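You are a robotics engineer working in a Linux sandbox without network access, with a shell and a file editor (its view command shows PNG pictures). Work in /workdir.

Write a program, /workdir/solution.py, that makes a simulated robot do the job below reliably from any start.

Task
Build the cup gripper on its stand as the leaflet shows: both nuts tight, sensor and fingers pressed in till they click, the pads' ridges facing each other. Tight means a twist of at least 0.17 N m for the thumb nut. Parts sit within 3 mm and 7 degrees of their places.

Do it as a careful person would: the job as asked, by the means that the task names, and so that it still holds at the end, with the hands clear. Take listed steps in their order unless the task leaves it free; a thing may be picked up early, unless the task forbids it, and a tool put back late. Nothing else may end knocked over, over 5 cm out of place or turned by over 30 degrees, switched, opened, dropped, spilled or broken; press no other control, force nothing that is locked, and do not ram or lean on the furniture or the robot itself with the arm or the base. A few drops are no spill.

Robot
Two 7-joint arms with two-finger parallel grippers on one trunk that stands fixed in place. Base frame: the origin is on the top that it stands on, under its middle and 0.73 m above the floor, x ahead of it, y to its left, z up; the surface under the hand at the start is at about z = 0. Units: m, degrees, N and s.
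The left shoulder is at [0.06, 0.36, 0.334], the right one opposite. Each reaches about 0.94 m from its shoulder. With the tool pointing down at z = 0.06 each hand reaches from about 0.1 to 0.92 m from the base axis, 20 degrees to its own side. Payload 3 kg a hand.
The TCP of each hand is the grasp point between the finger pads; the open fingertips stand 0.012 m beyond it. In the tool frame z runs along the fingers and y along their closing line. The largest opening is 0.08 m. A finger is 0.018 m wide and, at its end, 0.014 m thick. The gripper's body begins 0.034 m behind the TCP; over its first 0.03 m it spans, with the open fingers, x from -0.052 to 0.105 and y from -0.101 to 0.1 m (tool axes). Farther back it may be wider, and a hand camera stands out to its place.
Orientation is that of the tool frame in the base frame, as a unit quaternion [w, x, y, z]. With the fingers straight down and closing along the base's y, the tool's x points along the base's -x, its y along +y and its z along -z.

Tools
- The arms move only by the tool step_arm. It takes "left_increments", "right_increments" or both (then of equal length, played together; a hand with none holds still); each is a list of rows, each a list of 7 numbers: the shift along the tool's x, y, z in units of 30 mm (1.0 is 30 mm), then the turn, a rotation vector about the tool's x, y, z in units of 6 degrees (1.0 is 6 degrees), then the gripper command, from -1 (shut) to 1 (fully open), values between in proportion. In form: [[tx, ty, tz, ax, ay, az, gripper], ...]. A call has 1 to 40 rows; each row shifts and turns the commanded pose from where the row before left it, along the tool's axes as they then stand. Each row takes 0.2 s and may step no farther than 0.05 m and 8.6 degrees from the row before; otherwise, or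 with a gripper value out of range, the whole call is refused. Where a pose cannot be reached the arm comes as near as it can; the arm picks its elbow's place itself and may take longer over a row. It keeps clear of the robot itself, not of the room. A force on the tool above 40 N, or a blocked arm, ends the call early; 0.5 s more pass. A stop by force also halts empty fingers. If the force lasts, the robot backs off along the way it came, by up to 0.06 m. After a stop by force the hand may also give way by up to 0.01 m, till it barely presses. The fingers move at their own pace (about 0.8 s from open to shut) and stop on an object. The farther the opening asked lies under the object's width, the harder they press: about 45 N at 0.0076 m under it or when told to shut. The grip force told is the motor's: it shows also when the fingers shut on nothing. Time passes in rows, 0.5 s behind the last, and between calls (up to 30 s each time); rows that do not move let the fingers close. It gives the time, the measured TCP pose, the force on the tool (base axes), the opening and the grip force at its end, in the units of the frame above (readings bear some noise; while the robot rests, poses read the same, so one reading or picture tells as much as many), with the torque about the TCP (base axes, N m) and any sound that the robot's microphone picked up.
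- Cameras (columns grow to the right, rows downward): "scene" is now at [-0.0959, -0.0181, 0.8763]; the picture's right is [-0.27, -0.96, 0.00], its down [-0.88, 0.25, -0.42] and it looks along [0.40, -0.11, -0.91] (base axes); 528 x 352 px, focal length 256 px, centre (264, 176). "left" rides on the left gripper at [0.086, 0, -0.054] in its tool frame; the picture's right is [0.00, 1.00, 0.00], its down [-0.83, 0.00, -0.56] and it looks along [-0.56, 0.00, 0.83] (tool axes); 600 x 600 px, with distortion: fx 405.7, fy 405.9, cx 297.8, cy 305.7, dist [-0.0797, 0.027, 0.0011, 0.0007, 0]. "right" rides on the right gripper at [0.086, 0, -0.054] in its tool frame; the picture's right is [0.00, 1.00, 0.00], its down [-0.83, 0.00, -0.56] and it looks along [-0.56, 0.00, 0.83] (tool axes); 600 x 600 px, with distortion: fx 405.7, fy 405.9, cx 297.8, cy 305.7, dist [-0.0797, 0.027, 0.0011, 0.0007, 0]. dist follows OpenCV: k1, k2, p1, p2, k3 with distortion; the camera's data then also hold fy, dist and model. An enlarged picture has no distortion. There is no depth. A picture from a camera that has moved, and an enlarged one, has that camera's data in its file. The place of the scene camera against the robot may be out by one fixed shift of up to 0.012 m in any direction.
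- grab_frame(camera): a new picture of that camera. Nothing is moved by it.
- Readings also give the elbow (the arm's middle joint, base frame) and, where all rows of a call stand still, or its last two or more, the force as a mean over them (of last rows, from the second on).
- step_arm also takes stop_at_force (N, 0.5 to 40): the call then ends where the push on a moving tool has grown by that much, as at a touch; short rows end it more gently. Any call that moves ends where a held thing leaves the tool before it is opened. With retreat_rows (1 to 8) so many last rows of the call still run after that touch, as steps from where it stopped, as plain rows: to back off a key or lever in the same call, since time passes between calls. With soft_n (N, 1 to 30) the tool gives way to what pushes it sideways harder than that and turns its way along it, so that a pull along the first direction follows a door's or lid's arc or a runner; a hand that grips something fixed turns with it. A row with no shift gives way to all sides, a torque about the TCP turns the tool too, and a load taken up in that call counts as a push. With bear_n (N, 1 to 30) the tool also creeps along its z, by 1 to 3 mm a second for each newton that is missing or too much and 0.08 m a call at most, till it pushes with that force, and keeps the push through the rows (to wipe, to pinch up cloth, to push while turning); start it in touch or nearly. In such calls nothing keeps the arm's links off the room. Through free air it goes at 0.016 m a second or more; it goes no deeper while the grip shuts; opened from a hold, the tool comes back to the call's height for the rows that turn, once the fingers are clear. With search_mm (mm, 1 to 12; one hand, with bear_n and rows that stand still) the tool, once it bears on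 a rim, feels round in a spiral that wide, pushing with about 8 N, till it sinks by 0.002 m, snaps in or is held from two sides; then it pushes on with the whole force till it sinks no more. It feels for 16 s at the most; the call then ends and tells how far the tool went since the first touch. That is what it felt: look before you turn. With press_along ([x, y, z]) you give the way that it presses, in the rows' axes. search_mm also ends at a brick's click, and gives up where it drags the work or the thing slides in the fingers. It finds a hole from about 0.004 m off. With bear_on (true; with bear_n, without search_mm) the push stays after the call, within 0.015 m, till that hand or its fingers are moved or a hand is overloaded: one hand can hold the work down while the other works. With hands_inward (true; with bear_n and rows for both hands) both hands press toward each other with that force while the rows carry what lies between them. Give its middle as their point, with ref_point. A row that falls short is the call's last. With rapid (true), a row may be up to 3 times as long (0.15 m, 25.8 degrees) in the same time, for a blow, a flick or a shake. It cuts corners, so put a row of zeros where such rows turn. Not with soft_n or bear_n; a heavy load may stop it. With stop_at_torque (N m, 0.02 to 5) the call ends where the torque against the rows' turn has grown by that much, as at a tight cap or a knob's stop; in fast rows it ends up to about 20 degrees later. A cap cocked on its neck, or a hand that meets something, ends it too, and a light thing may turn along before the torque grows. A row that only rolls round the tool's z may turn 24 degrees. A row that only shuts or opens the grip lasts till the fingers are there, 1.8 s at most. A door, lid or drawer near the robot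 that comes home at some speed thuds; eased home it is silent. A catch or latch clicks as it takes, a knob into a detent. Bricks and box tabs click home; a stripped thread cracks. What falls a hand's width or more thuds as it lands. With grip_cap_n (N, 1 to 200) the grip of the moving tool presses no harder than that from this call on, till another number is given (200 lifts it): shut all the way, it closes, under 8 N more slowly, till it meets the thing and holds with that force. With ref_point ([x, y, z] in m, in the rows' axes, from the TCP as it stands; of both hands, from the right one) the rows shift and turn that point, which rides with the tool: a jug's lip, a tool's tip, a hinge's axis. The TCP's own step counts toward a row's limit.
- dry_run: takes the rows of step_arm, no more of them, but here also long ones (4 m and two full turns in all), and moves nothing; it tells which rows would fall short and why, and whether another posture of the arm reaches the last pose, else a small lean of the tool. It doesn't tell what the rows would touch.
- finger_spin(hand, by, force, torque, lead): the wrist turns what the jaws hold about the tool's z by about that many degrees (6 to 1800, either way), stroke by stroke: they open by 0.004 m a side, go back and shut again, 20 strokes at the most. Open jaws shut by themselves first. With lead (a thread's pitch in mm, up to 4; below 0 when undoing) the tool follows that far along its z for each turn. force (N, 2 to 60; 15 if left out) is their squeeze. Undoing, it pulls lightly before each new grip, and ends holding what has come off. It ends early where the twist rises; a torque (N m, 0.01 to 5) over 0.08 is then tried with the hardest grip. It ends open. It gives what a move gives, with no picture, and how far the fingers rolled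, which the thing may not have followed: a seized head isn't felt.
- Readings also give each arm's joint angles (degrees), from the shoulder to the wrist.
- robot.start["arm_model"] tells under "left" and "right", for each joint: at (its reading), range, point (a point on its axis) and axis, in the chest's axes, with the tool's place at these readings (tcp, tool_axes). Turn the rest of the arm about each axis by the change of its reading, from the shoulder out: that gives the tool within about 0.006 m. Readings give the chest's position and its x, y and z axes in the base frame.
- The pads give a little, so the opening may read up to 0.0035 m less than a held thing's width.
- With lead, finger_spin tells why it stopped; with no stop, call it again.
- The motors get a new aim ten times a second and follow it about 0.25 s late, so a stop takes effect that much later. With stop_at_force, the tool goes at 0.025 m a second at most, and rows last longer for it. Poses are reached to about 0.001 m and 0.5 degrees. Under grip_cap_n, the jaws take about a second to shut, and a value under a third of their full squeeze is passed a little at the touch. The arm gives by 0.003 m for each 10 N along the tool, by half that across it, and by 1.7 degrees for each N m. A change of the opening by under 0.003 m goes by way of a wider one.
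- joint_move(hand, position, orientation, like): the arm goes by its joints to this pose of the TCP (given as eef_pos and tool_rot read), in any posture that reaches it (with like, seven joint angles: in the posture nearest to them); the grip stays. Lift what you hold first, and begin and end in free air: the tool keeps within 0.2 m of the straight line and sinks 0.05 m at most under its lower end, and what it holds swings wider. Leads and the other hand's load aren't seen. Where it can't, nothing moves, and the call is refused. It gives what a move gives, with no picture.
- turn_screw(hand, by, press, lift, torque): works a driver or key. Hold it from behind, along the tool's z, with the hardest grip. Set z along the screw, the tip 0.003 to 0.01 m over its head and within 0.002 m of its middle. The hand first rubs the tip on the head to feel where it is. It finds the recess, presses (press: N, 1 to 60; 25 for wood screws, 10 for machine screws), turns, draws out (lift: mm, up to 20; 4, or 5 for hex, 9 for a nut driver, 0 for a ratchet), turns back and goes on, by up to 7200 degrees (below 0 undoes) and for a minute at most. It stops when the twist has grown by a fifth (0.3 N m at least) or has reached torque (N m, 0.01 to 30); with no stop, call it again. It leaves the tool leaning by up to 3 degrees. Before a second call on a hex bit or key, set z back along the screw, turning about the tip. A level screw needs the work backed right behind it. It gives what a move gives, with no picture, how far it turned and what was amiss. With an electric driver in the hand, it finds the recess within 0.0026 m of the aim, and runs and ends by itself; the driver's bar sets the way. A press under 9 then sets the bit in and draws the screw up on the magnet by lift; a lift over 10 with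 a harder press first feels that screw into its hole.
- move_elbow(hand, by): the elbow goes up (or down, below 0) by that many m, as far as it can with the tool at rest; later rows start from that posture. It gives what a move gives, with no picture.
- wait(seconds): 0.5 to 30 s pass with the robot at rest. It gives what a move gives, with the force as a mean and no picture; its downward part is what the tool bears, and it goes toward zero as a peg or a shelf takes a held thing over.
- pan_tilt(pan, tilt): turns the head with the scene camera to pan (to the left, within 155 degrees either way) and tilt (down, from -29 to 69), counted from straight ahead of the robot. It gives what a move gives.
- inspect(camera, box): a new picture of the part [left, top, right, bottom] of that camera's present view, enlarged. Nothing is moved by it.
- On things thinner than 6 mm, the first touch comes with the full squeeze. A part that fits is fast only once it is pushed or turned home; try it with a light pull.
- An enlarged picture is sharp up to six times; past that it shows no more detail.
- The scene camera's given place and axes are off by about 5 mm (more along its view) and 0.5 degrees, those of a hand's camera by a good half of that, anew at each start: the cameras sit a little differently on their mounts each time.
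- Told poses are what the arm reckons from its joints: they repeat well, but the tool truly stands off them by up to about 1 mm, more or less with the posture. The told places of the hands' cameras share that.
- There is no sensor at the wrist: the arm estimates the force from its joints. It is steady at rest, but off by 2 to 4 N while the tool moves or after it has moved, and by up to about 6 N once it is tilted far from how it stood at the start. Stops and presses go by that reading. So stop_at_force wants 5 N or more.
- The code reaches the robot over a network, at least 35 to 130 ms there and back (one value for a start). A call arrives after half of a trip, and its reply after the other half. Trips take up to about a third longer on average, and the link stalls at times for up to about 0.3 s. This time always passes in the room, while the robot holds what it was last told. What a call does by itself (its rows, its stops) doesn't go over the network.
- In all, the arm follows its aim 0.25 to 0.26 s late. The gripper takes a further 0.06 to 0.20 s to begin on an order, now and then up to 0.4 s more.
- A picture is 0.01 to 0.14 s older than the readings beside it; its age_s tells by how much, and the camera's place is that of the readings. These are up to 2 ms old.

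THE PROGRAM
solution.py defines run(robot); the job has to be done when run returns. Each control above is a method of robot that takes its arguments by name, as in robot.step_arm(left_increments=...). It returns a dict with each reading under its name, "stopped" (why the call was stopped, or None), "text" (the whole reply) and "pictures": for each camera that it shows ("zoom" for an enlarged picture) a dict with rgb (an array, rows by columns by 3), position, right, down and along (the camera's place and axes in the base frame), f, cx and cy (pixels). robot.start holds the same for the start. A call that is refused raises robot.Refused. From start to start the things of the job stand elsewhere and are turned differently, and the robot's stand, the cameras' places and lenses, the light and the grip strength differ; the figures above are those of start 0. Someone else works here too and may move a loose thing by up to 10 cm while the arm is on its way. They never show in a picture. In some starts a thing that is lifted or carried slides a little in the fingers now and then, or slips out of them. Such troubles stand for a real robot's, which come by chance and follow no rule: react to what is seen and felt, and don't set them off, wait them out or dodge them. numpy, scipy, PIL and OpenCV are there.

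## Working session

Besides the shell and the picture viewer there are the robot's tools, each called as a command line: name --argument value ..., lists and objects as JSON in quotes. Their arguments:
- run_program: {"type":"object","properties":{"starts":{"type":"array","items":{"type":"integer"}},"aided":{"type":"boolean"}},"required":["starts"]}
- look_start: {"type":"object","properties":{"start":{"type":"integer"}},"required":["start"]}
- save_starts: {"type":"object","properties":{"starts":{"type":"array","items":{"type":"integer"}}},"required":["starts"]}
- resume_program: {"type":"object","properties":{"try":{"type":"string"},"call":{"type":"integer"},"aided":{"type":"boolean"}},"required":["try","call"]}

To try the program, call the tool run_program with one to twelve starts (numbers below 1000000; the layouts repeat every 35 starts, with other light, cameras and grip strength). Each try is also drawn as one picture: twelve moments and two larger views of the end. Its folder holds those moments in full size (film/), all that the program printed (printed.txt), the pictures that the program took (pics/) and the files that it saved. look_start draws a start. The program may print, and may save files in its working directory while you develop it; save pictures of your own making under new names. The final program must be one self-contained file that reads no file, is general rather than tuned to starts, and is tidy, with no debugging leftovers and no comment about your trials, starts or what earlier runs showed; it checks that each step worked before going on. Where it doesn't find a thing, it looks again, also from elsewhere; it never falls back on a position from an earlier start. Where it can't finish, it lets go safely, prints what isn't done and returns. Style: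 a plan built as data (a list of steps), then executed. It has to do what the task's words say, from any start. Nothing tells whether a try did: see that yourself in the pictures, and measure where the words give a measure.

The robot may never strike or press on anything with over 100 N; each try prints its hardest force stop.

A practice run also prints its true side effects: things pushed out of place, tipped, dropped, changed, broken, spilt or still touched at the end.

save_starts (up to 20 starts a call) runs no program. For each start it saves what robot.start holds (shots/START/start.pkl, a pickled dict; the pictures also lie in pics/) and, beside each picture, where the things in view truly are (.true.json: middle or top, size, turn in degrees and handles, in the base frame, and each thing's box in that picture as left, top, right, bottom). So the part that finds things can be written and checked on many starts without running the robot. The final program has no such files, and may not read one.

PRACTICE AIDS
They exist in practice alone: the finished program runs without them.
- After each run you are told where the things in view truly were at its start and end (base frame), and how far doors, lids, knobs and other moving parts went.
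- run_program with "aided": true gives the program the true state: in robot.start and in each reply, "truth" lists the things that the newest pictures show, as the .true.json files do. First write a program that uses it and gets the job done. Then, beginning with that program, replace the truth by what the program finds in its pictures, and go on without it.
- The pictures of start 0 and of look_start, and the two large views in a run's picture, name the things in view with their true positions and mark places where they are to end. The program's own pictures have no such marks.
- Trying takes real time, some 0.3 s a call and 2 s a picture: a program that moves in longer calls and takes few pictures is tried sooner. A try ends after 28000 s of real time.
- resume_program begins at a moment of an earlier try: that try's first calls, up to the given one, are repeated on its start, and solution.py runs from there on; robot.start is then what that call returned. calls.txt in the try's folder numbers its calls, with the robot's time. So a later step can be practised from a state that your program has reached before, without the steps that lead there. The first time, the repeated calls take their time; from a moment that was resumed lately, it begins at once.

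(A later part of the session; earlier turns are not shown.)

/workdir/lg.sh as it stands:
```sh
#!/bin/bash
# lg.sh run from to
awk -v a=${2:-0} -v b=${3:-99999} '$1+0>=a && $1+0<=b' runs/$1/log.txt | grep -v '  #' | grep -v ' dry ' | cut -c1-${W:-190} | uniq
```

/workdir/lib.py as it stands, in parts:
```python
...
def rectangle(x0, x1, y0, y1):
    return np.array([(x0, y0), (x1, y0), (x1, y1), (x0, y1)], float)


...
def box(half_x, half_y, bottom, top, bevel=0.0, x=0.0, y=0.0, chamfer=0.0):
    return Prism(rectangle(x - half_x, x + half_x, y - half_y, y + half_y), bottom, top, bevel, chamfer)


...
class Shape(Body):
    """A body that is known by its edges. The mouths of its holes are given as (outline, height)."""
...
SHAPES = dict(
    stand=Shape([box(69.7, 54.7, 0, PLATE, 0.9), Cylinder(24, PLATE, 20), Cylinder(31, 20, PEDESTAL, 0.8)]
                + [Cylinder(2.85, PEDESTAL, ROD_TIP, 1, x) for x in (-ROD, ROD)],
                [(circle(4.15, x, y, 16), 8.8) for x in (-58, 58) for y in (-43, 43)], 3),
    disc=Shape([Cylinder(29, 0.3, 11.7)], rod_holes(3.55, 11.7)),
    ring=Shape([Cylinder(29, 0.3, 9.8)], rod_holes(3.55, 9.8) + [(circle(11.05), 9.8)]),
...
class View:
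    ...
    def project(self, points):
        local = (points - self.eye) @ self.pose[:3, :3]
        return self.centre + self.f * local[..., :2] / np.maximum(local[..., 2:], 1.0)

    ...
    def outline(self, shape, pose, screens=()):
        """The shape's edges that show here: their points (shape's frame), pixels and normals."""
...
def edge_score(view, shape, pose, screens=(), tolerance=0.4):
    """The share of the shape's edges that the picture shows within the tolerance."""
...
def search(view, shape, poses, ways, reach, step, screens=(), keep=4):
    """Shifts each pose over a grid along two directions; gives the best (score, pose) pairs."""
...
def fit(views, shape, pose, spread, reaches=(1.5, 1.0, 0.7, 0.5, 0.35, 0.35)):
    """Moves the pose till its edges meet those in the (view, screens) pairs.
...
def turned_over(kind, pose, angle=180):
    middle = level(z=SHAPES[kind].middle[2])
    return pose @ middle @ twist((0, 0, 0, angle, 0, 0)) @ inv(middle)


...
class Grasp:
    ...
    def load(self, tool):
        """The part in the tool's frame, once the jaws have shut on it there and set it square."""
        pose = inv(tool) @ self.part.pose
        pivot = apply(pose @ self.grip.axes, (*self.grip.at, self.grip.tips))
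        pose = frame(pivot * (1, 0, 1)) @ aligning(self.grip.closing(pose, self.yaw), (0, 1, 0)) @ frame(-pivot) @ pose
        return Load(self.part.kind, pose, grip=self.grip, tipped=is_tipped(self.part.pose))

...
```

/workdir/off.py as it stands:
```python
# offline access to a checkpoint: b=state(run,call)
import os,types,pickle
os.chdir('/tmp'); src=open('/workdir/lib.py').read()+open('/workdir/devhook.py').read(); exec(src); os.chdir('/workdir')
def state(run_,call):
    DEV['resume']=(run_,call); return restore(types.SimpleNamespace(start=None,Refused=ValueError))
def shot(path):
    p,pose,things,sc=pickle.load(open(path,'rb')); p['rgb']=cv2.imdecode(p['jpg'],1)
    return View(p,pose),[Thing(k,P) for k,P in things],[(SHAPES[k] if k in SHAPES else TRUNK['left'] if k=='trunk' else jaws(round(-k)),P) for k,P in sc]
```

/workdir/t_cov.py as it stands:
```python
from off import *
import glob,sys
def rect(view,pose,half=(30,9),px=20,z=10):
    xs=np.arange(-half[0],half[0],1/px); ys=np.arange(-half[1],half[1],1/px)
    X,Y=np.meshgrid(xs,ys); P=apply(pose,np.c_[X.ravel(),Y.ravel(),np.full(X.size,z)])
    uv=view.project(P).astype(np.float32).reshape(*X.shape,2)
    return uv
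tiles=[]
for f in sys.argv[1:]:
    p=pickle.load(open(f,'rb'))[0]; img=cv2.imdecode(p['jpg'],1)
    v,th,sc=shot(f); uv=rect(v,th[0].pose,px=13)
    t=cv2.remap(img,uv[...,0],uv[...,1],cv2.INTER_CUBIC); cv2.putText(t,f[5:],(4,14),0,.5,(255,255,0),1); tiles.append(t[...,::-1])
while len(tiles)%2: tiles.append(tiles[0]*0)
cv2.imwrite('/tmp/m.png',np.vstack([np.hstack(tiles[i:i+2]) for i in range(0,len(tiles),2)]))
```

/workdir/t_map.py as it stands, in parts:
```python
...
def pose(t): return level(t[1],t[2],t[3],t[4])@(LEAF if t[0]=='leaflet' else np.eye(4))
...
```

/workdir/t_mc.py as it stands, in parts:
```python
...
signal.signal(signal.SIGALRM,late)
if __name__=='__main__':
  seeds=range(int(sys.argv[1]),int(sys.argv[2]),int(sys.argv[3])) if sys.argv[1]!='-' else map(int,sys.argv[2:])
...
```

```bash
cd /workdir && for f in runs/02[6-9]*/log.txt runs/03*/log.txt; do grep -E 'located (disc|ring|pinion|stop|cover)' $f | awk -v f=$f '{print f, $0}' | cut -c6-130; done | grep -v '|0\.[0-3]' | head -70; ls runs/026_start26 | grep -i disc | head -20; grep -n -i 'disc' runs/026_start26/truth.txt | cut -c1-300 | head -3
```

```text
029_start55/log.txt  189   located disc(408,-195,115|0.81) [-0.   0.   1.  -0.3] 3 [ 394.36 -177.73    0.    394.36 -177.73  
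029_start55/log.txt  257   located disc(323,-225,125|0.78) [ 0.  -0.   1.  -0.3] 3 [ 325.45 -226.9     0.    284.93 -203.44  
029_start57/log.txt  225   located disc(131,30,-168|0.71) [-0.   0.   1.  -0.3] 3 [136.23  27.48   0.   136.23  27.48 135.  ]
029_start68/log.txt  281   located ring(410,533,65|0.70) [-0.   0.   1.  -0.3] 3 [334.98 486.99   0.   334.98 486.99 135.  ] 
033_start201/log.txt  228   located disc(309,0,88|0.79) [ 0.01  0.    1.   27.18] 3 [309.98  -1.33   0.   309.98  -1.33 135. 
033_start201/log.txt  288   located ring(452,268,-13|0.84) [-0.   0.   1.  -0.3] 3 [452.23 267.91   0.   452.23 267.91 135.  
033_start201/log.txt 1073   located pinion(370,1,41|0.45) [-0.73 -0.43  0.53  6.8 ] 3 [365.02  -0.44   0.   365.02  -0.44 135
033_start201/log.txt 1207   located pinion(368,5,-77|0.78) [-0.11 -0.66  0.75  5.05] 3 [374.24   9.29   0.   358.81 -29.4  13
033_start201/log.txt 1739   located stop(311,-72,91|0.73) [-0.01 -0.01  1.   88.13] 3 [310.55 -72.99   0.   310.55 -72.99 135
033_start201/log.txt 1865   located stop(310,71,-91|0.70) [-0.03 -0.02  1.   87.45] 3 [309.74  71.89   0.   309.74  71.89 135
033_start201/log.txt 1985   located cover(64,86,-1|0.88) [-0.  0.  1.  0.] 3 [ 65.34  87.58   0.    65.34  87.58 135.  ] 6
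033_start204/log.txt  634   located stop(361,21,-91|0.66) [-0.04  0.    1.   87.85] 3 [360.3   22.51   0.   360.3   22.51 135
033_start213/log.txt  262   located disc(414,107,96|0.76) [-0.04  0.48  0.88 14.04] 3 [414.82 101.67   0.   414.82 101.67 135
033_start213/log.txt  574   located ring(360,99,-89|0.90) [ 0.    0.01  1.   40.3 ] 3 [360.66  99.53   0.   360.66  99.53 135
033_start213/log.txt 1003   located pinion(360,100,91|0.72) [-0.02 -0.01  1.   88.32] 3 [359.71 100.68   0.   359.71 100.68 1
033_start213/log.txt 1228   located stop(441,303,-7|0.88) [-0. -0.  1.  0.] 3 [441.21 303.85   0.   441.21 303.85 135.  ] 3
033_start213/log.txt 1357   located stop(360,173,90|0.68) [ 0.01  0.02  1.   88.07] 3 [359.77 173.53   0.   359.77 173.53 135
033_start213/log.txt 1412   located cover(360,99,91|0.88) [-0.   -0.    1.   98.57] 3 [359.46 100.79   0.   359.46 100.79 135
034_start360/log.txt  711   located stop(295,199,-150|0.91) [ 0.01  1.   -0.01 12.26] 3 [290.68 208.68   0.   290.68 208.68 1
034_start370/log.txt  535   located stop(535,228,-174|0.89) [-0.01  1.   -0.   12.52] 3 [504.24 168.65   0.   504.24 168.65 1
034_start378/log.txt  757   located cover(488,292,-2|0.72) [0. 0. 1. 0.] 3 [478.57 243.21   0.   478.57 243.21 135.  ] 10
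035_start406/log.txt  231   located disc(176,261,51|0.59) [ 0.   0.   1.  -0.3] 3 [149.85 182.62   0.   149.85 182.62 135.  ]
035_start406/log.txt  258   located disc(175,261,51|0.86) [ 0.   0.   1.  -0.3] 2 [173.07 265.77   0.   241.19 202.85 135.  ]
035_start406/log.txt  892   located stop(359,-19,91|0.76) [ 0.02  0.    1.   88.14] 3 [359.9  -22.24   0.   359.9  -22.24 135
035_start408/log.txt  757   located stop(469,505,56|0.94) [-0. -0.  1.  0.] 3 [475.37 508.94   0.   417.77 476.78 135.  ] 4
035_start408/log.txt  793   located stop(417,602,46|0.46) [-0.   1.   0.  10.2] 3 [469.65 505.72   0.   469.65 505.72 135.  ]
035_start408/log.txt  822   located stop(425,594,-132|0.94) [-0. -0.  1.  0.] 3 [430.9  597.12   0.   370.64 566.84 135.  ] 3
035_start408/log.txt  889   located stop(535,123,59|0.71) [-0.  0.  1.  0.] 3 [535.76 111.15   0.   446.34 170.6  135.  ] 4
035_start409/log.txt  783   located stop(498,30,-148|0.86) [ 0. -0.  1.  0.] 3 [435.42  39.1    0.   435.42  39.1  135.  ] 6
035_start410/log.txt  675   located stop(263,371,-155|0.64) [-0. -0.  1.  0.] 3 [251.12 392.79   0.   390.35 145.29 135.  ] 3
035_start415/log.txt  605   located stop(360,-23,88|0.77) [-0.01 -0.01  1.   88.04] 3 [360.11 -22.64   0.   360.11 -22.64 135
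035_start415/log.txt  719   located cover(618,355,178|0.80) [-0.  0.  1.  0.] 3 [619.06 354.56   0.   619.06 354.56 135.  ] 8
036_start451/log.txt  350   located ring(390,460,7|0.69) [-0.   0.   1.  -0.3] 3 [321.64 454.38   0.   321.64 454.38 135.  ] 
036_start451/log.txt  748   located stop(358,220,-91|0.61) [-0.   -0.01  1.   88.24] 3 [359.76 222.28   0.   359.76 222.28 13
036_start452/log.txt  557   located stop(360,20,-90|0.73) [-0.02 -0.01  1.   87.91] 3 [359.97  22.13   0.   359.97  22.13 135
036_start452/log.txt  592   located stop(419,381,-12|0.86) [ 0.   1.  -0.  10.2] 3 [430.64 286.1    0.   430.64 286.1  135.  
036_start461/log.txt  696   located cover(258,61,115|0.72) [ 0. -0.  1.  0.] 3 [286.58  51.83   0.   286.58  51.83 135.  ] 7
036_start461/log.txt  727   located cover(223,143,122|0.75) [0. 0. 1. 0.] 3 [258.31  61.03   0.   258.31  61.03 135.  ] 7
036_start482/log.txt  266   located ring(275,403,45|0.88) [-0.   0.   1.  -0.3] 3 [281.56 399.01   0.   281.56 399.01 135.  ]
036_start482/log.txt  896   located stop(441,177,117|0.76) [-0.  0.  1.  0.] 3 [420.34  91.81   0.   420.34  91.81 135.  ] 3
o036_first_disc.jpg
o036_first_disc.pkl
o037_second_disc.jpg
o037_second_disc.pkl
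o038_held_disc.jpg
o038_held_disc.pkl
o039_load_disc.jpg
o039_load_disc.pkl
o054_first_disc.jpg
o054_first_disc.pkl
o055_second_disc.jpg
o055_second_disc.pkl
o056_held_disc.jpg
o056_held_disc.pkl
o057_load_disc.jpg
o057_load_disc.pkl
o059_load_disc.jpg
o059_load_disc.pkl
o061_load_disc.jpg
o061_load_disc.pkl
1:   1 adapter disc [396. 393.   6.] -136.0 0
21: 274 adapter disc [396. 393.  11.] -136.0 0
22: 276 adapter disc [396. 392.  82.] -136.0 0
```

```bash
cd /workdir && export OMP_NUM_THREADS=1 && cat > raw.py <<'E'
# raw.py out cols size gamma pkl... : raw pictures cropped round the first thing
from off import *
import sys
out,cols,size,g=sys.argv[1],int(sys.argv[2]),int(sys.argv[3]),float(sys.argv[4]); tiles=[]
for f in sys.argv[5:]:
    p=pickle.load(open(f,'rb'))[0]; img=cv2.imdecode(p['jpg'],1); v,th,sc=shot(f)
    uv=v.project(th[0].corners); c=(uv.min(0)+uv.max(0))/2; h=np.ptp(uv,axis=0).max()*.56
    M=np.array([[size/2/h,0,size/2-c[0]*size/2/h],[0,size/2/h,size/2-c[1]*size/2/h]])
    t=cv2.warpAffine(img,M,(size,size),flags=cv2.INTER_CUBIC); t=np.uint8(255*(t/255)**g)
    cv2.putText(t,f[5:-4].replace('_start','/'),(4,14),0,.45,(255,0,255),1); tiles.append(t[...,::-1])
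while len(tiles)%cols: tiles.append(tiles[0]*0)
cv2.imwrite(out,np.vstack([np.hstack(tiles[i:i+cols]) for i in range(0,len(tiles),cols)]))
E
ls runs/036_start452/o*{first,second}_stop.pkl runs/034_start360/o*first_stop.pkl runs/034_start370/o*first_stop.pkl;  python raw.py /tmp/m.png 5 320 1 $(ls runs/036_start452/o*{first,second}_stop.pkl) runs/034_start360/o*first_stop.pkl runs/034_start370/o*first_stop.pkl; W=150 ./lg.sh 036_start452 530 780 | grep -E 'grasp|put|SETB|loca|took|seat'
```

```text
runs/034_start360/o122_first_stop.pkl
runs/034_start360/o130_first_stop.pkl
runs/034_start360/o137_first_stop.pkl
runs/034_start360/o145_first_stop.pkl
runs/034_start360/o159_first_stop.pkl
runs/034_start360/o167_first_stop.pkl
runs/034_start370/o114_first_stop.pkl
runs/034_start370/o120_first_stop.pkl
runs/034_start370/o130_first_stop.pkl
runs/034_start370/o138_first_stop.pkl
runs/036_start452/o114_first_stop.pkl
runs/036_start452/o115_second_stop.pkl
runs/036_start452/o127_first_stop.pkl
runs/036_start452/o128_second_stop.pkl
runs/036_start452/o133_first_stop.pkl
runs/036_start452/o134_second_stop.pkl
runs/036_start452/o141_first_stop.pkl
runs/036_start452/o142_second_stop.pkl
runs/036_start452/o144_first_stop.pkl
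runs/036_start452/o145_second_stop.pkl
runs/036_start452/o152_first_stop.pkl
runs/036_start452/o153_second_stop.pkl
 531   sight rail [360.09 -50.45  -0.08  89.99] off seat [ 0.16 -0.43  0.1 ] 0.67
 540   seat [ 0.08 -0.31  0.02 -0.01  0.01 -0.25] 0.35 stand [359.88 -50.3   -0.07  90.  ]
 540 SETBACK not in seat
 557   located stop(360,20,-90|0.73) [-0.02 -0.01  1.   87.91] 3 [359.97  22.13   0.   359.97  22.13 135.  ] 1
 557 grasp left stop(431,284,171|0.82) [434 284 24 yaw -8 tilt 0] 0 34.0 71
 569 SETBACK the stop is not between the fingers
 592   located stop(419,381,-12|0.86) [ 0.   1.  -0.  10.2] 3 [430.64 286.1    0.   430.64 286.1  135.  ] 4
 592 grasp left stop(419,381,-12|2.00) [415 365 16 yaw 77 tilt 45] 0 26.0 101
 607   took shut [ 0.03  0.   -0.08 -0.   -0.37 -0.  ] w 11.5 bias [-0.03  0.41  0.07  0.   -0.01 -0.03] 0.93
 610   put stop(440,240,45|0.60) [-0. -0.  1.  0.] [444 235 16 yaw 135 tilt -25]
 632 grasp left stop(440,240,45|0.60) [441 241 24 yaw 45 tilt 0] 0 34.0 65
 652 SETBACK the stop is too wide between the fingers, so it stands on its edge
 655 grasp right stop(452,229,-133|2.00) [438 242 16 yaw 136 tilt 36] 0 26.0 125
 686   took shut [-0.03  0.   -1.92 -0.   -0.01 -0.  ] w 11.3 bias [-0.02 -0.03  0.04 -0.25  0.06 -0.07] 0.94
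 689   put stop(410,240,-134|0.60) [-0. -0.  1.  0.] [411 238 29 yaw 135 tilt -34]
 705 grasp right stop(410,240,-134|0.60) [411 241 24 yaw -134 tilt 0] 0 34.0 57
 720   took shut [-0.4   0.29 -0.   -0.    0.    1.9 ] w 19.6 bias [ 0.1   0.01 -0.13  0.09  0.13 -0.09] 0.81
 733   sight rail [360.87 -50.1   -0.15  89.89] off seat [0.1 0.4 0.1] 0.45
 743   seat [-0.2  -0.27  0.08  0.05 -0.07 -0.74] 0.96 stand [360.93 -50.07  -0.24  89.95]
 743 grasp right cover(385,96,20|0.72) [385 96 15 yaw 20 tilt 12] 0 66.0 80
 756   took shut [-0.07  0.04  0.03 -0.   -0.   -0.19] w 51.7 bias [ 0.06 -0.01 -0.03 -0.12 -0.36  0.  ] 0.98
 768   sight stand [360.84 -50.4    0.11  89.9 ] off seat [-0.2  -0.06 -0.05] 0.56
 778   seat [-0.47 -0.15 -0.89 -0.07  0.03  0.09] 0.9 stand [360.74 -49.99  -0.2   89.89]
 778 grasp right nut(437,-143,0|0.62) [437 -143 16 yaw 120 tilt 0] 0 36.0 70
```

View /tmp/m.png

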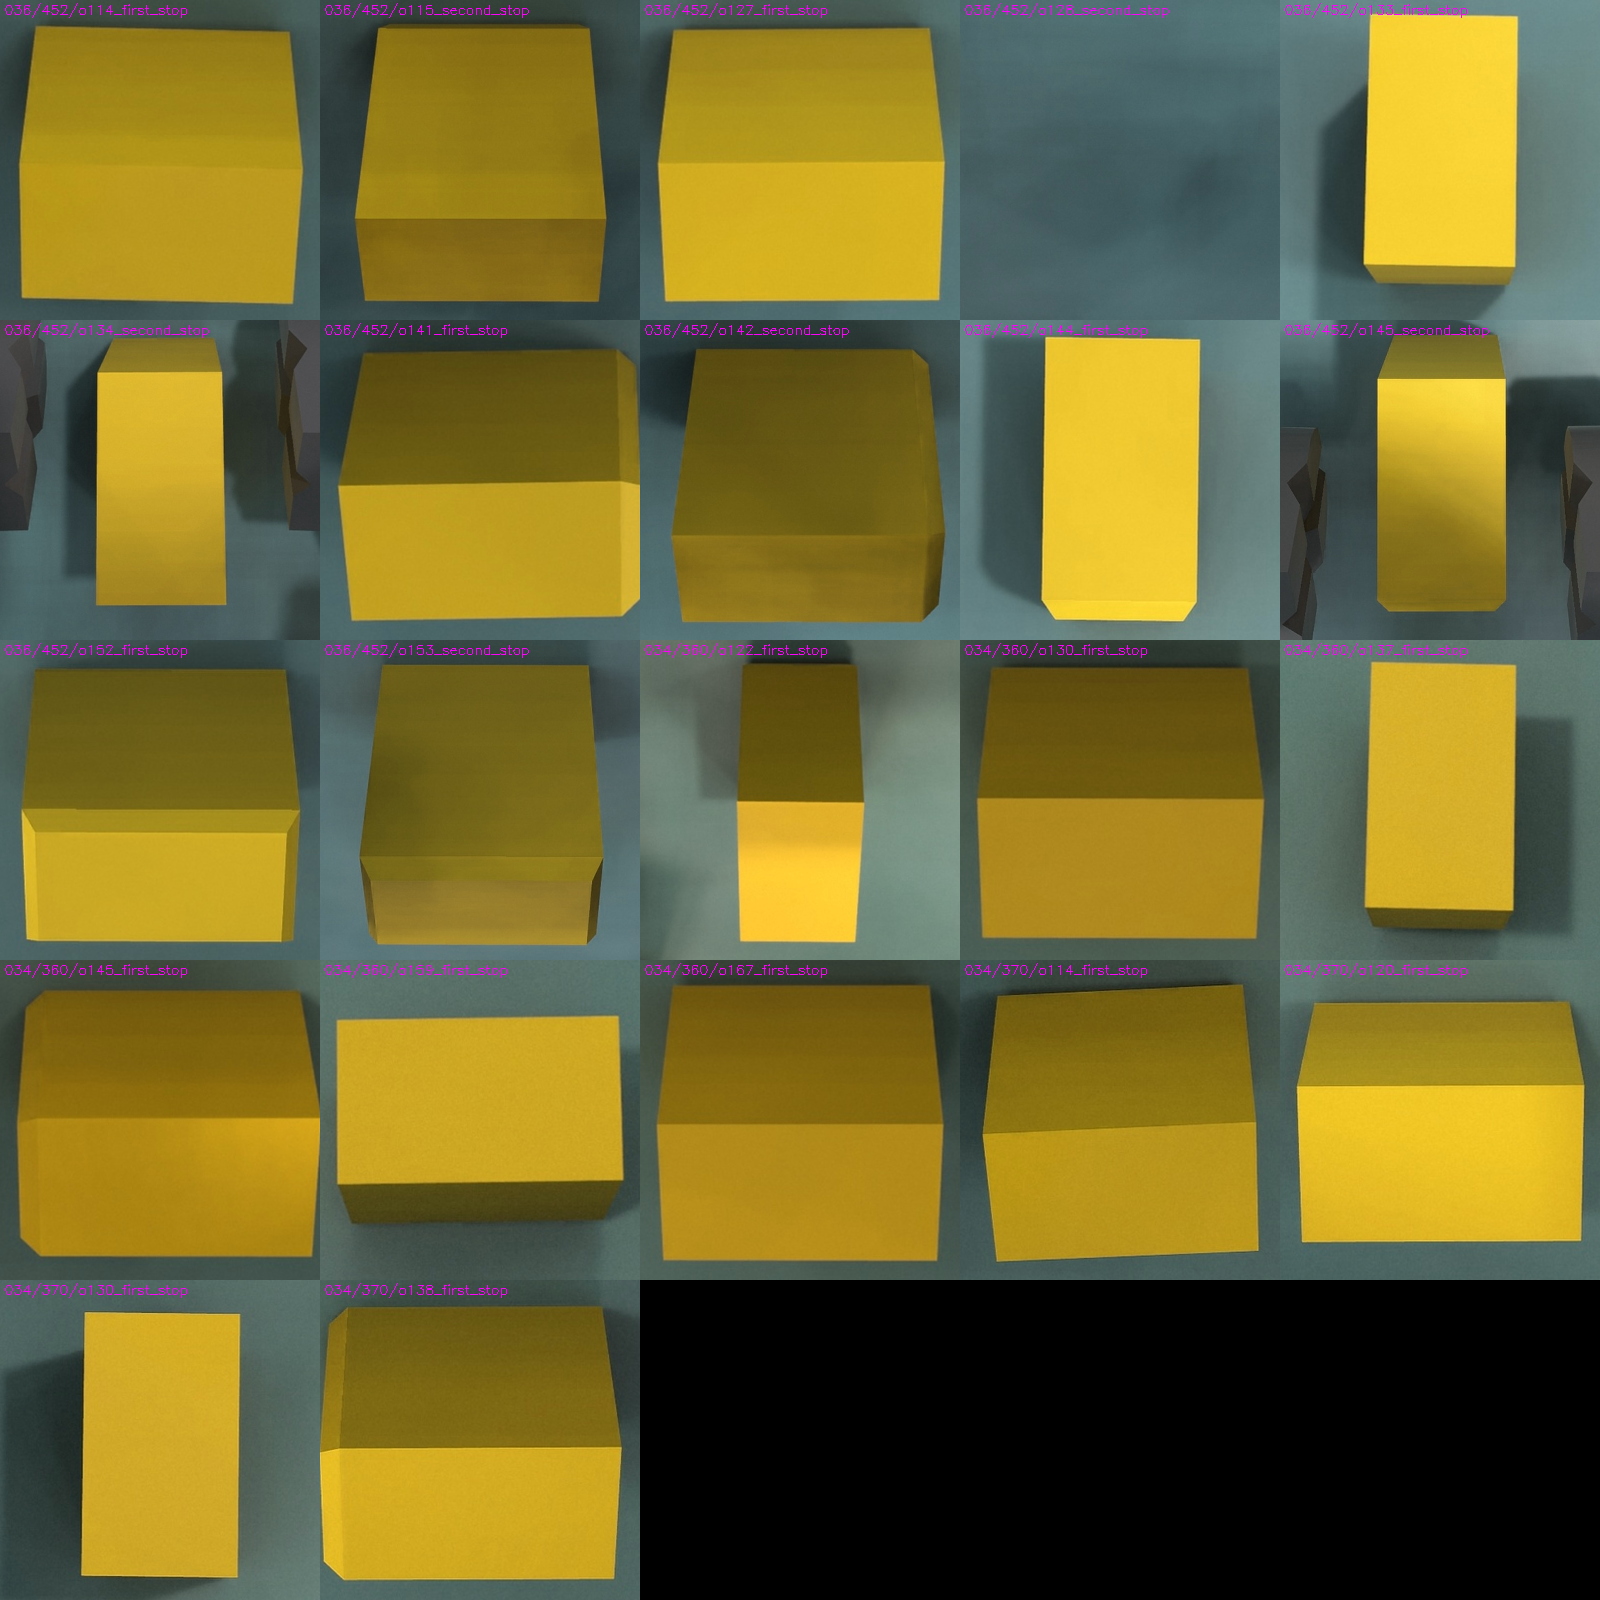

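```bash
cd /workdir && export OMP_NUM_THREADS=1; grep -i 'disc' runs/026_start26/truth.txt | head -20; python raw.py /tmp/m.png 4 400 0.8 runs/026_start26/o0{36,54}_first_disc.pkl  runs/026_start26/o0{37,55}_second_disc.pkl runs/033_start213/o*first_disc.pkl runs/029_start55/o*first_disc.pkl runs/036_start482/o*first_ring.pkl runs/033_start201/o*first_ring.pkl; ls runs/033_start201/o*pinion.pkl | head -40
```

```text
   1 adapter disc [396. 393.   6.] -136.0 0
 274 adapter disc [396. 393.  11.] -136.0 0
 276 adapter disc [396. 392.  82.] -136.0 0
 285 adapter disc [414.  92. 132.] -16.0 1
 289 adapter disc [365.   0. 148.] -88.0 0
 293 adapter disc [191.  36.  17.] -101.0 159
 295 adapter disc [185.  38.  11.] -102.0 170
 361 adapter disc [186.  40.  17.] -102.0 170
 363 adapter disc [185.  40.  87.] -102.0 170
 371 adapter disc [368.   1. 155.] 86.0 170
 374 adapter disc [313.   2. 140.] 86.0 170
 375 adapter disc [312.   2. 130.] 86.0 170
 380 adapter disc [314.   1. 123.] 86.0 171
 381 adapter disc [314.   0. 122.] 86.0 171
 383 adapter disc [312.   3. 141.] 86.0 170
 391 adapter disc [360.  -1. 156.] -90.0 175
 395 adapter disc [313.   0. 132.] -90.0 176
 396 adapter disc [313.  -1. 122.] -90.0 176
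 406 adapter disc [362.   2. 147.] 90.0 175
 410 adapter disc [307.   2. 132.] 90.0 175
runs/033_start201/o185_first_pinion.pkl
runs/033_start201/o186_second_pinion.pkl
runs/033_start201/o187_held_pinion.pkl
runs/033_start201/o188_load_pinion.pkl
runs/033_start201/o189_locate_pinion.pkl
runs/033_start201/o190_locate_pinion.pkl
runs/033_start201/o191_locate_pinion.pkl
runs/033_start201/o216_locate_pinion.pkl
runs/033_start201/o217_locate_pinion.pkl
runs/033_start201/o218_locate_pinion.pkl
runs/033_start201/o219_locate_pinion.pkl
runs/033_start201/o220_locate_pinion.pkl
runs/033_start201/o221_locate_pinion.pkl
runs/033_start201/o222_locate_pinion.pkl
runs/033_start201/o223_locate_pinion.pkl
runs/033_start201/o224_locate_pinion.pkl
runs/033_start201/o226_first_pinion.pkl
runs/033_start201/o227_second_pinion.pkl
runs/033_start201/o228_held_pinion.pkl
runs/033_start201/o229_load_pinion.pkl
runs/033_start201/o230_load_pinion.pkl
runs/033_start201/o232_load_pinion.pkl
runs/033_start201/o234_first_pinion.pkl
runs/033_start201/o235_second_pinion.pkl
runs/033_start201/o236_held_pinion.pkl
runs/033_start201/o237_load_pinion.pkl
runs/033_start201/o238_load_pinion.pkl
runs/033_start201/o240_load_pinion.pkl
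runs/033_start201/o242_seat_pinion.pkl
```

View /tmp/m.png

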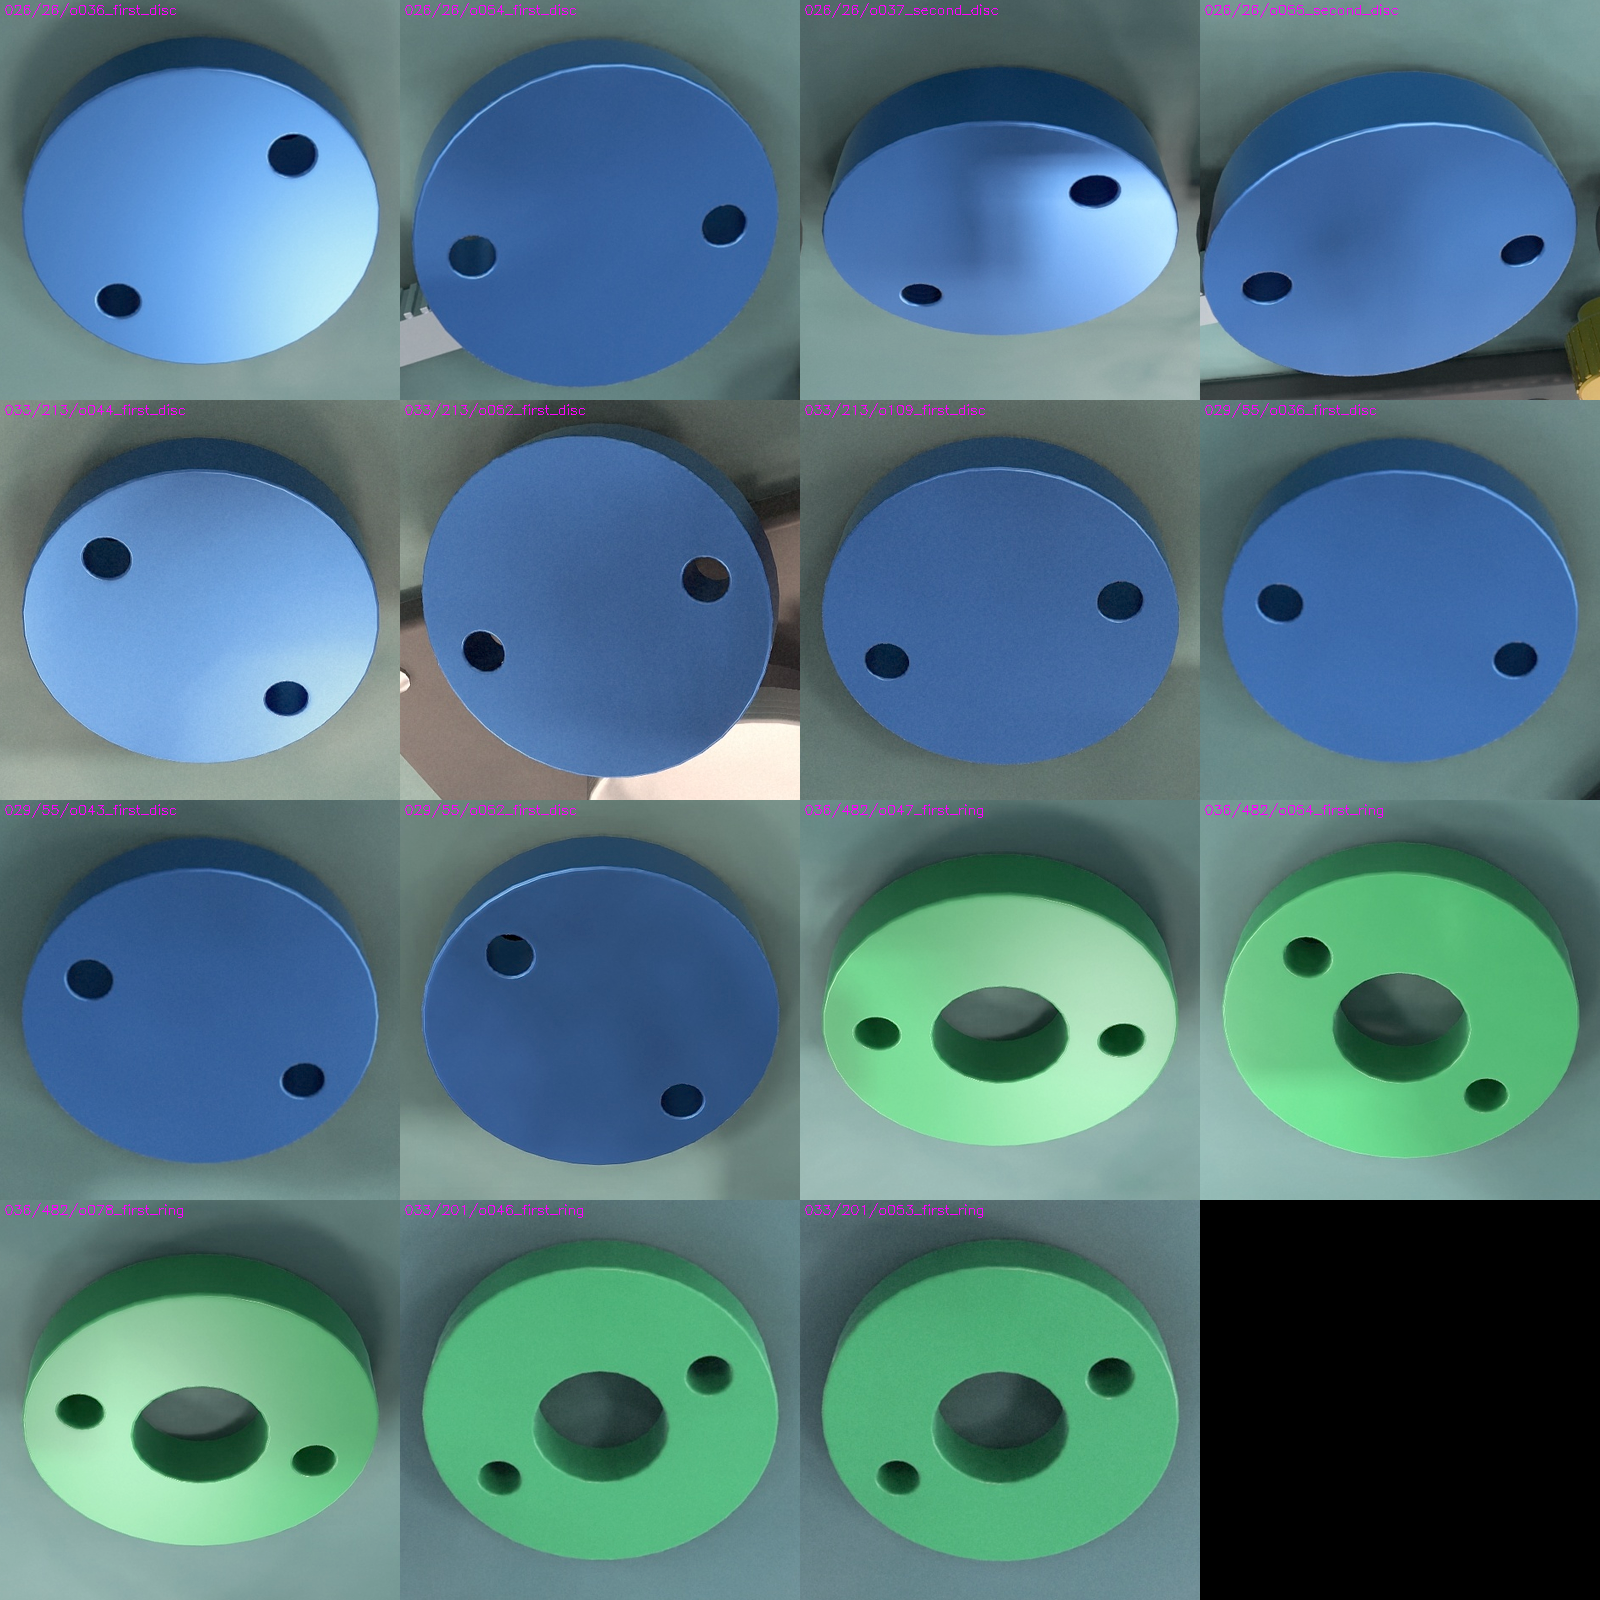

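```bash
cd /workdir && export OMP_NUM_THREADS=1 && python raw.py /tmp/m.png 4 400 1.3 runs/033_start201/o{185,226,234}_first_pinion.pkl runs/033_start201/o{186,227,235}_second_pinion.pkl runs/033_start201/o{228_held,229_load}_pinion.pkl; ls runs/033_start201/truth.txt && grep -i pinion runs/033_start201/truth.txt | tail -22 | awk 'NR%2==0'; for r in 033_start201 033_start213 034_start378 035_start415; do grep -i cover runs/$r/truth.txt 2>/dev/null | tail -1; done
```

```text
runs/033_start201/truth.txt
1034 pinion [265. 412.  78.] -145.0 1
1047 pinion [367.   0. 133.] 145.0 0
1051 pinion [368.   0.  15.] 135.0 18
1231 pinion [372.   8.  16.] 101.0 39
1237 pinion [396. 192.  81.] 168.0 6
1241 pinion [412. 212.  16.] 169.0 6
1244 pinion [412. 212.   5.] 167.0 0
1261 pinion [412. 212.  80.] 167.0 1
1268 pinion [310.   0. 118.] -161.0 0
1272 pinion [311.  -1. 104.] -161.0 0
1276 pinion [311.  -1.  93.] -162.0 0
2041 cover plate [311.   1. 105.] 90.0 0
1388 cover plate [360.  99. 104.] 91.0 0
```

View /tmp/m.png

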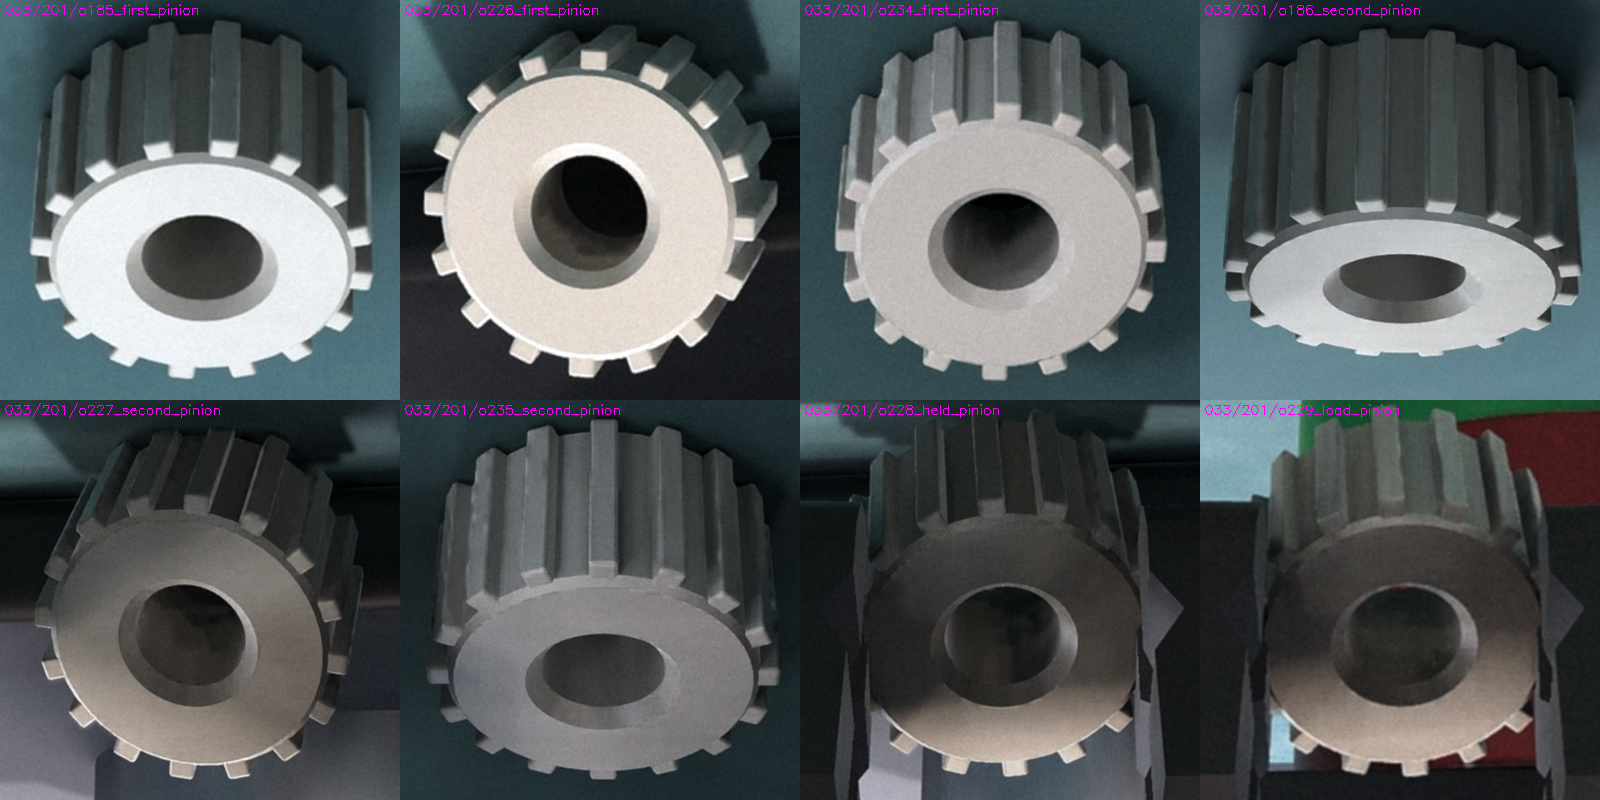

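```bash
cd /workdir && export OMP_NUM_THREADS=1 && cat > t_stop.py <<'E'
from off import *
import glob,sys,re
FINE=Shape([box(6,10.2,0,22,0.05,chamfer=1.6)],[(rectangle(-5,5,-9.2,9.2),0)],1)
def evidence(views,shape,pose,tol=.25):
    return sum(len(v.outline(shape,pose,s)[0])*(edge_score(v,shape,pose,s,tol)-.5) for v,s in views)
def pairs(kind):
    for f in sorted(glob.glob('runs/03[2-9]_*/o*_first_%s.pkl'%kind)):
        n=int(re.search(r'/o(\d+)_',f)[1]); g=f.replace('o%03d_first'%n,'o%03d_second'%(n+1))
        if os.path.exists(g): yield f,g
if __name__=='__main__':
  for f,g in list(pairs('stop'))[int(sys.argv[1])::2]:
    (v1,t1,s1),(v2,t2,s2)=shot(f),shot(g); pose=t2[0].pose
    if edge_score(v2,SHAPES['stop'],pose,s2)<.25: continue
    res=[]
    for views in ([(v1,s1)],[(v1,s1),(v2,s2)]):
        e=[]
        for a in (0,90,180,270):
            p=turned_over('stop',pose,a)
            p=fit(views,FINE,p,(2,2,2,.5,.5,.5),(2,1.5,1,.7,.5,.35,.25))
            e.append(evidence(views,FINE,p))
        res.append(np.round(e).astype(int))
    print(f[5:-15],np.round(pose[2,:3],1),*res,'MARGIN',*[r[0]-r[1:].max() for r in res],flush=True)
E
(timeout 500 python t_stop.py 0 > /tmp/a0.txt 2>&1 & timeout 500 python t_stop.py 1 > /tmp/a1.txt 2>&1; wait); cat /tmp/a0.txt /tmp/a1.txt | wc -l; cat /tmp/a0.txt /tmp/a1.txt | awk '{print $NF, $0}' | sort -n | head -40
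```

```text
98
-71 034_start360/o145 [-0.  0.  1.] [35 69 39 50] [ 57 128  72  87] MARGIN -34 -71
-63 036_start452/o144 [0. 1. 0.] [21  3 45 18] [-7 33 54 56] MARGIN -24 -63
-50 036_start452/o152 [0. 0. 1.] [74 51 90 52] [117  88 167  90] MARGIN -16 -50
-39 034_start370/o130 [-0.  1. -0.] [29 47 22 54] [44 73 39 83] MARGIN -25 -39
-22 034_start370/o138 [ 0. -0.  1.] [67 46 57 69] [112  92  93 134] MARGIN -2 -22
-15 034_start366/o117 [ 0. -0.  1.] [62 51 68 57] [124 106 139 112] MARGIN -6 -15
-15 036_start452/o133 [0. 1. 0.] [48 41 19 59] [103  81  94 118] MARGIN -11 -15
-10 036_start452/o141 [-0. -0.  1.] [80 47 67 81] [135  85  98 145] MARGIN -1 -10
-7 034_start360/o137 [ 0.  1. -0.] [51 45 52 55] [108  99  93 115] MARGIN -4 -7
-2 035_start409/o156 [-0. -0.  1.] [63 54 43 52] [112 109 114 100] MARGIN 9 -2
-2 035_start410/o119 [-0. -0.  1.] [59 54 52 52] [120 120 122  96] MARGIN 5 -2
-2 036_start482/o145 [0. 0. 1.] [81 66 64 81] [134 119  84 136] MARGIN 0 -2
1 034_start378/o125 [-0. -0.  1.] [62 52 49 53] [63 62 59 62] MARGIN 9 1
1 035_start404/o045 [-0.  0.  1.] [67 56 72 55] [122 101 121 101] MARGIN -5 1
2 034_start377/o117 [ 0. -0.  1.] [82 78 65 81] [76 69 53 74] MARGIN 1 2
2 035_start406/o161 [0. 0. 1.] [47 48 47 33] [93 91 82 75] MARGIN -1 2
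2 036_start482/o180 [0. 0. 1.] [56 59 51 44] [101  99  76  76] MARGIN -3 2
3 034_start365/o159 [-0. -0.  1.] [62 53 52 52] [94 91 81 70] MARGIN 9 3
4 035_start408/o160 [0. 0. 1.] [77 57 70 70] [95 50 52 91] MARGIN 7 4
5 035_start404/o139 [0. 0. 1.] [62 56 72 52] [123 111 118  99] MARGIN -10 5
6 034_start360/o122 [0. 0. 1.] [67 66 37 60] [130 124  78 114] MARGIN 1 6
7 036_start454/o044 [0. 0. 1.] [77 72 82 62] [133 126 119 119] MARGIN -5 7
8 033_start201/o330 [0. 0. 1.] [74 72 62 56] [107  99  89  80] MARGIN 2 8
8 036_start457/o132 [0. 0. 1.] [62 56 48 51] [118 110  94  95] MARGIN 6 8
8 036_start482/o162 [-0.  0.  1.] [60 39 50 56] [70 54 54 62] MARGIN 4 8
9 034_start360/o159 [ 0. -0.  1.] [63 49 54 55] [119  82 110  97] MARGIN 8 9
9 036_start461/o128 [-0.  0.  1.] [62 55 55 56] [107  98  98  88] MARGIN 6 9
9 036_start469/o140 [-0. -0.  1.] [62 52 47 57] [125 102 116 109] MARGIN 5 9
10 033_start213/o256 [-0. -0.  1.] [65 56 73 55] [133 109 123 105] MARGIN -8 10
11 034_start378/o115 [-0. -0.  1.] [74 49 62 53] [102  91  83  76] MARGIN 12 11
11 036_start461/o117 [0. 0. 1.] [64 57 71 52] [128 112 117 106] MARGIN -7 11
12 034_start365/o167 [-0.  0.  1.] [76 50 69 51] [116  97 104  84] MARGIN 7 12
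12 035_start406/o171 [-0. -0.  1.] [63 61 52 46] [73 61 48 44] MARGIN 2 12
12 035_start409/o150 [-0. -0.  1.] [62 60 49 51] [24 12 -8  5] MARGIN 2 12
13 033_start204/o151 [-0. -0.  1.] [65 55 55 57] [126 109  99 113] MARGIN 8 13
15 034_start366/o107 [ 0. -0.  1.] [73 57 71 56] [136 103 121  98] MARGIN 2 15
15 034_start377/o135 [-0. -0.  1.] [56 42 45 51] [55 34 33 40] MARGIN 5 15
16 036_start462/o122 [ 0. -0.  1.] [64 51 66 51] [134 100 118 103] MARGIN -2 16
18 034_start357/o132 [-0.  0.  1.] [64 56 71 51] [127 105 109  97] MARGIN -7 18
18 035_start406/o137 [-0. -0.  1.] [60 53 40 45] [115  95  82  97] MARGIN 7 18
```

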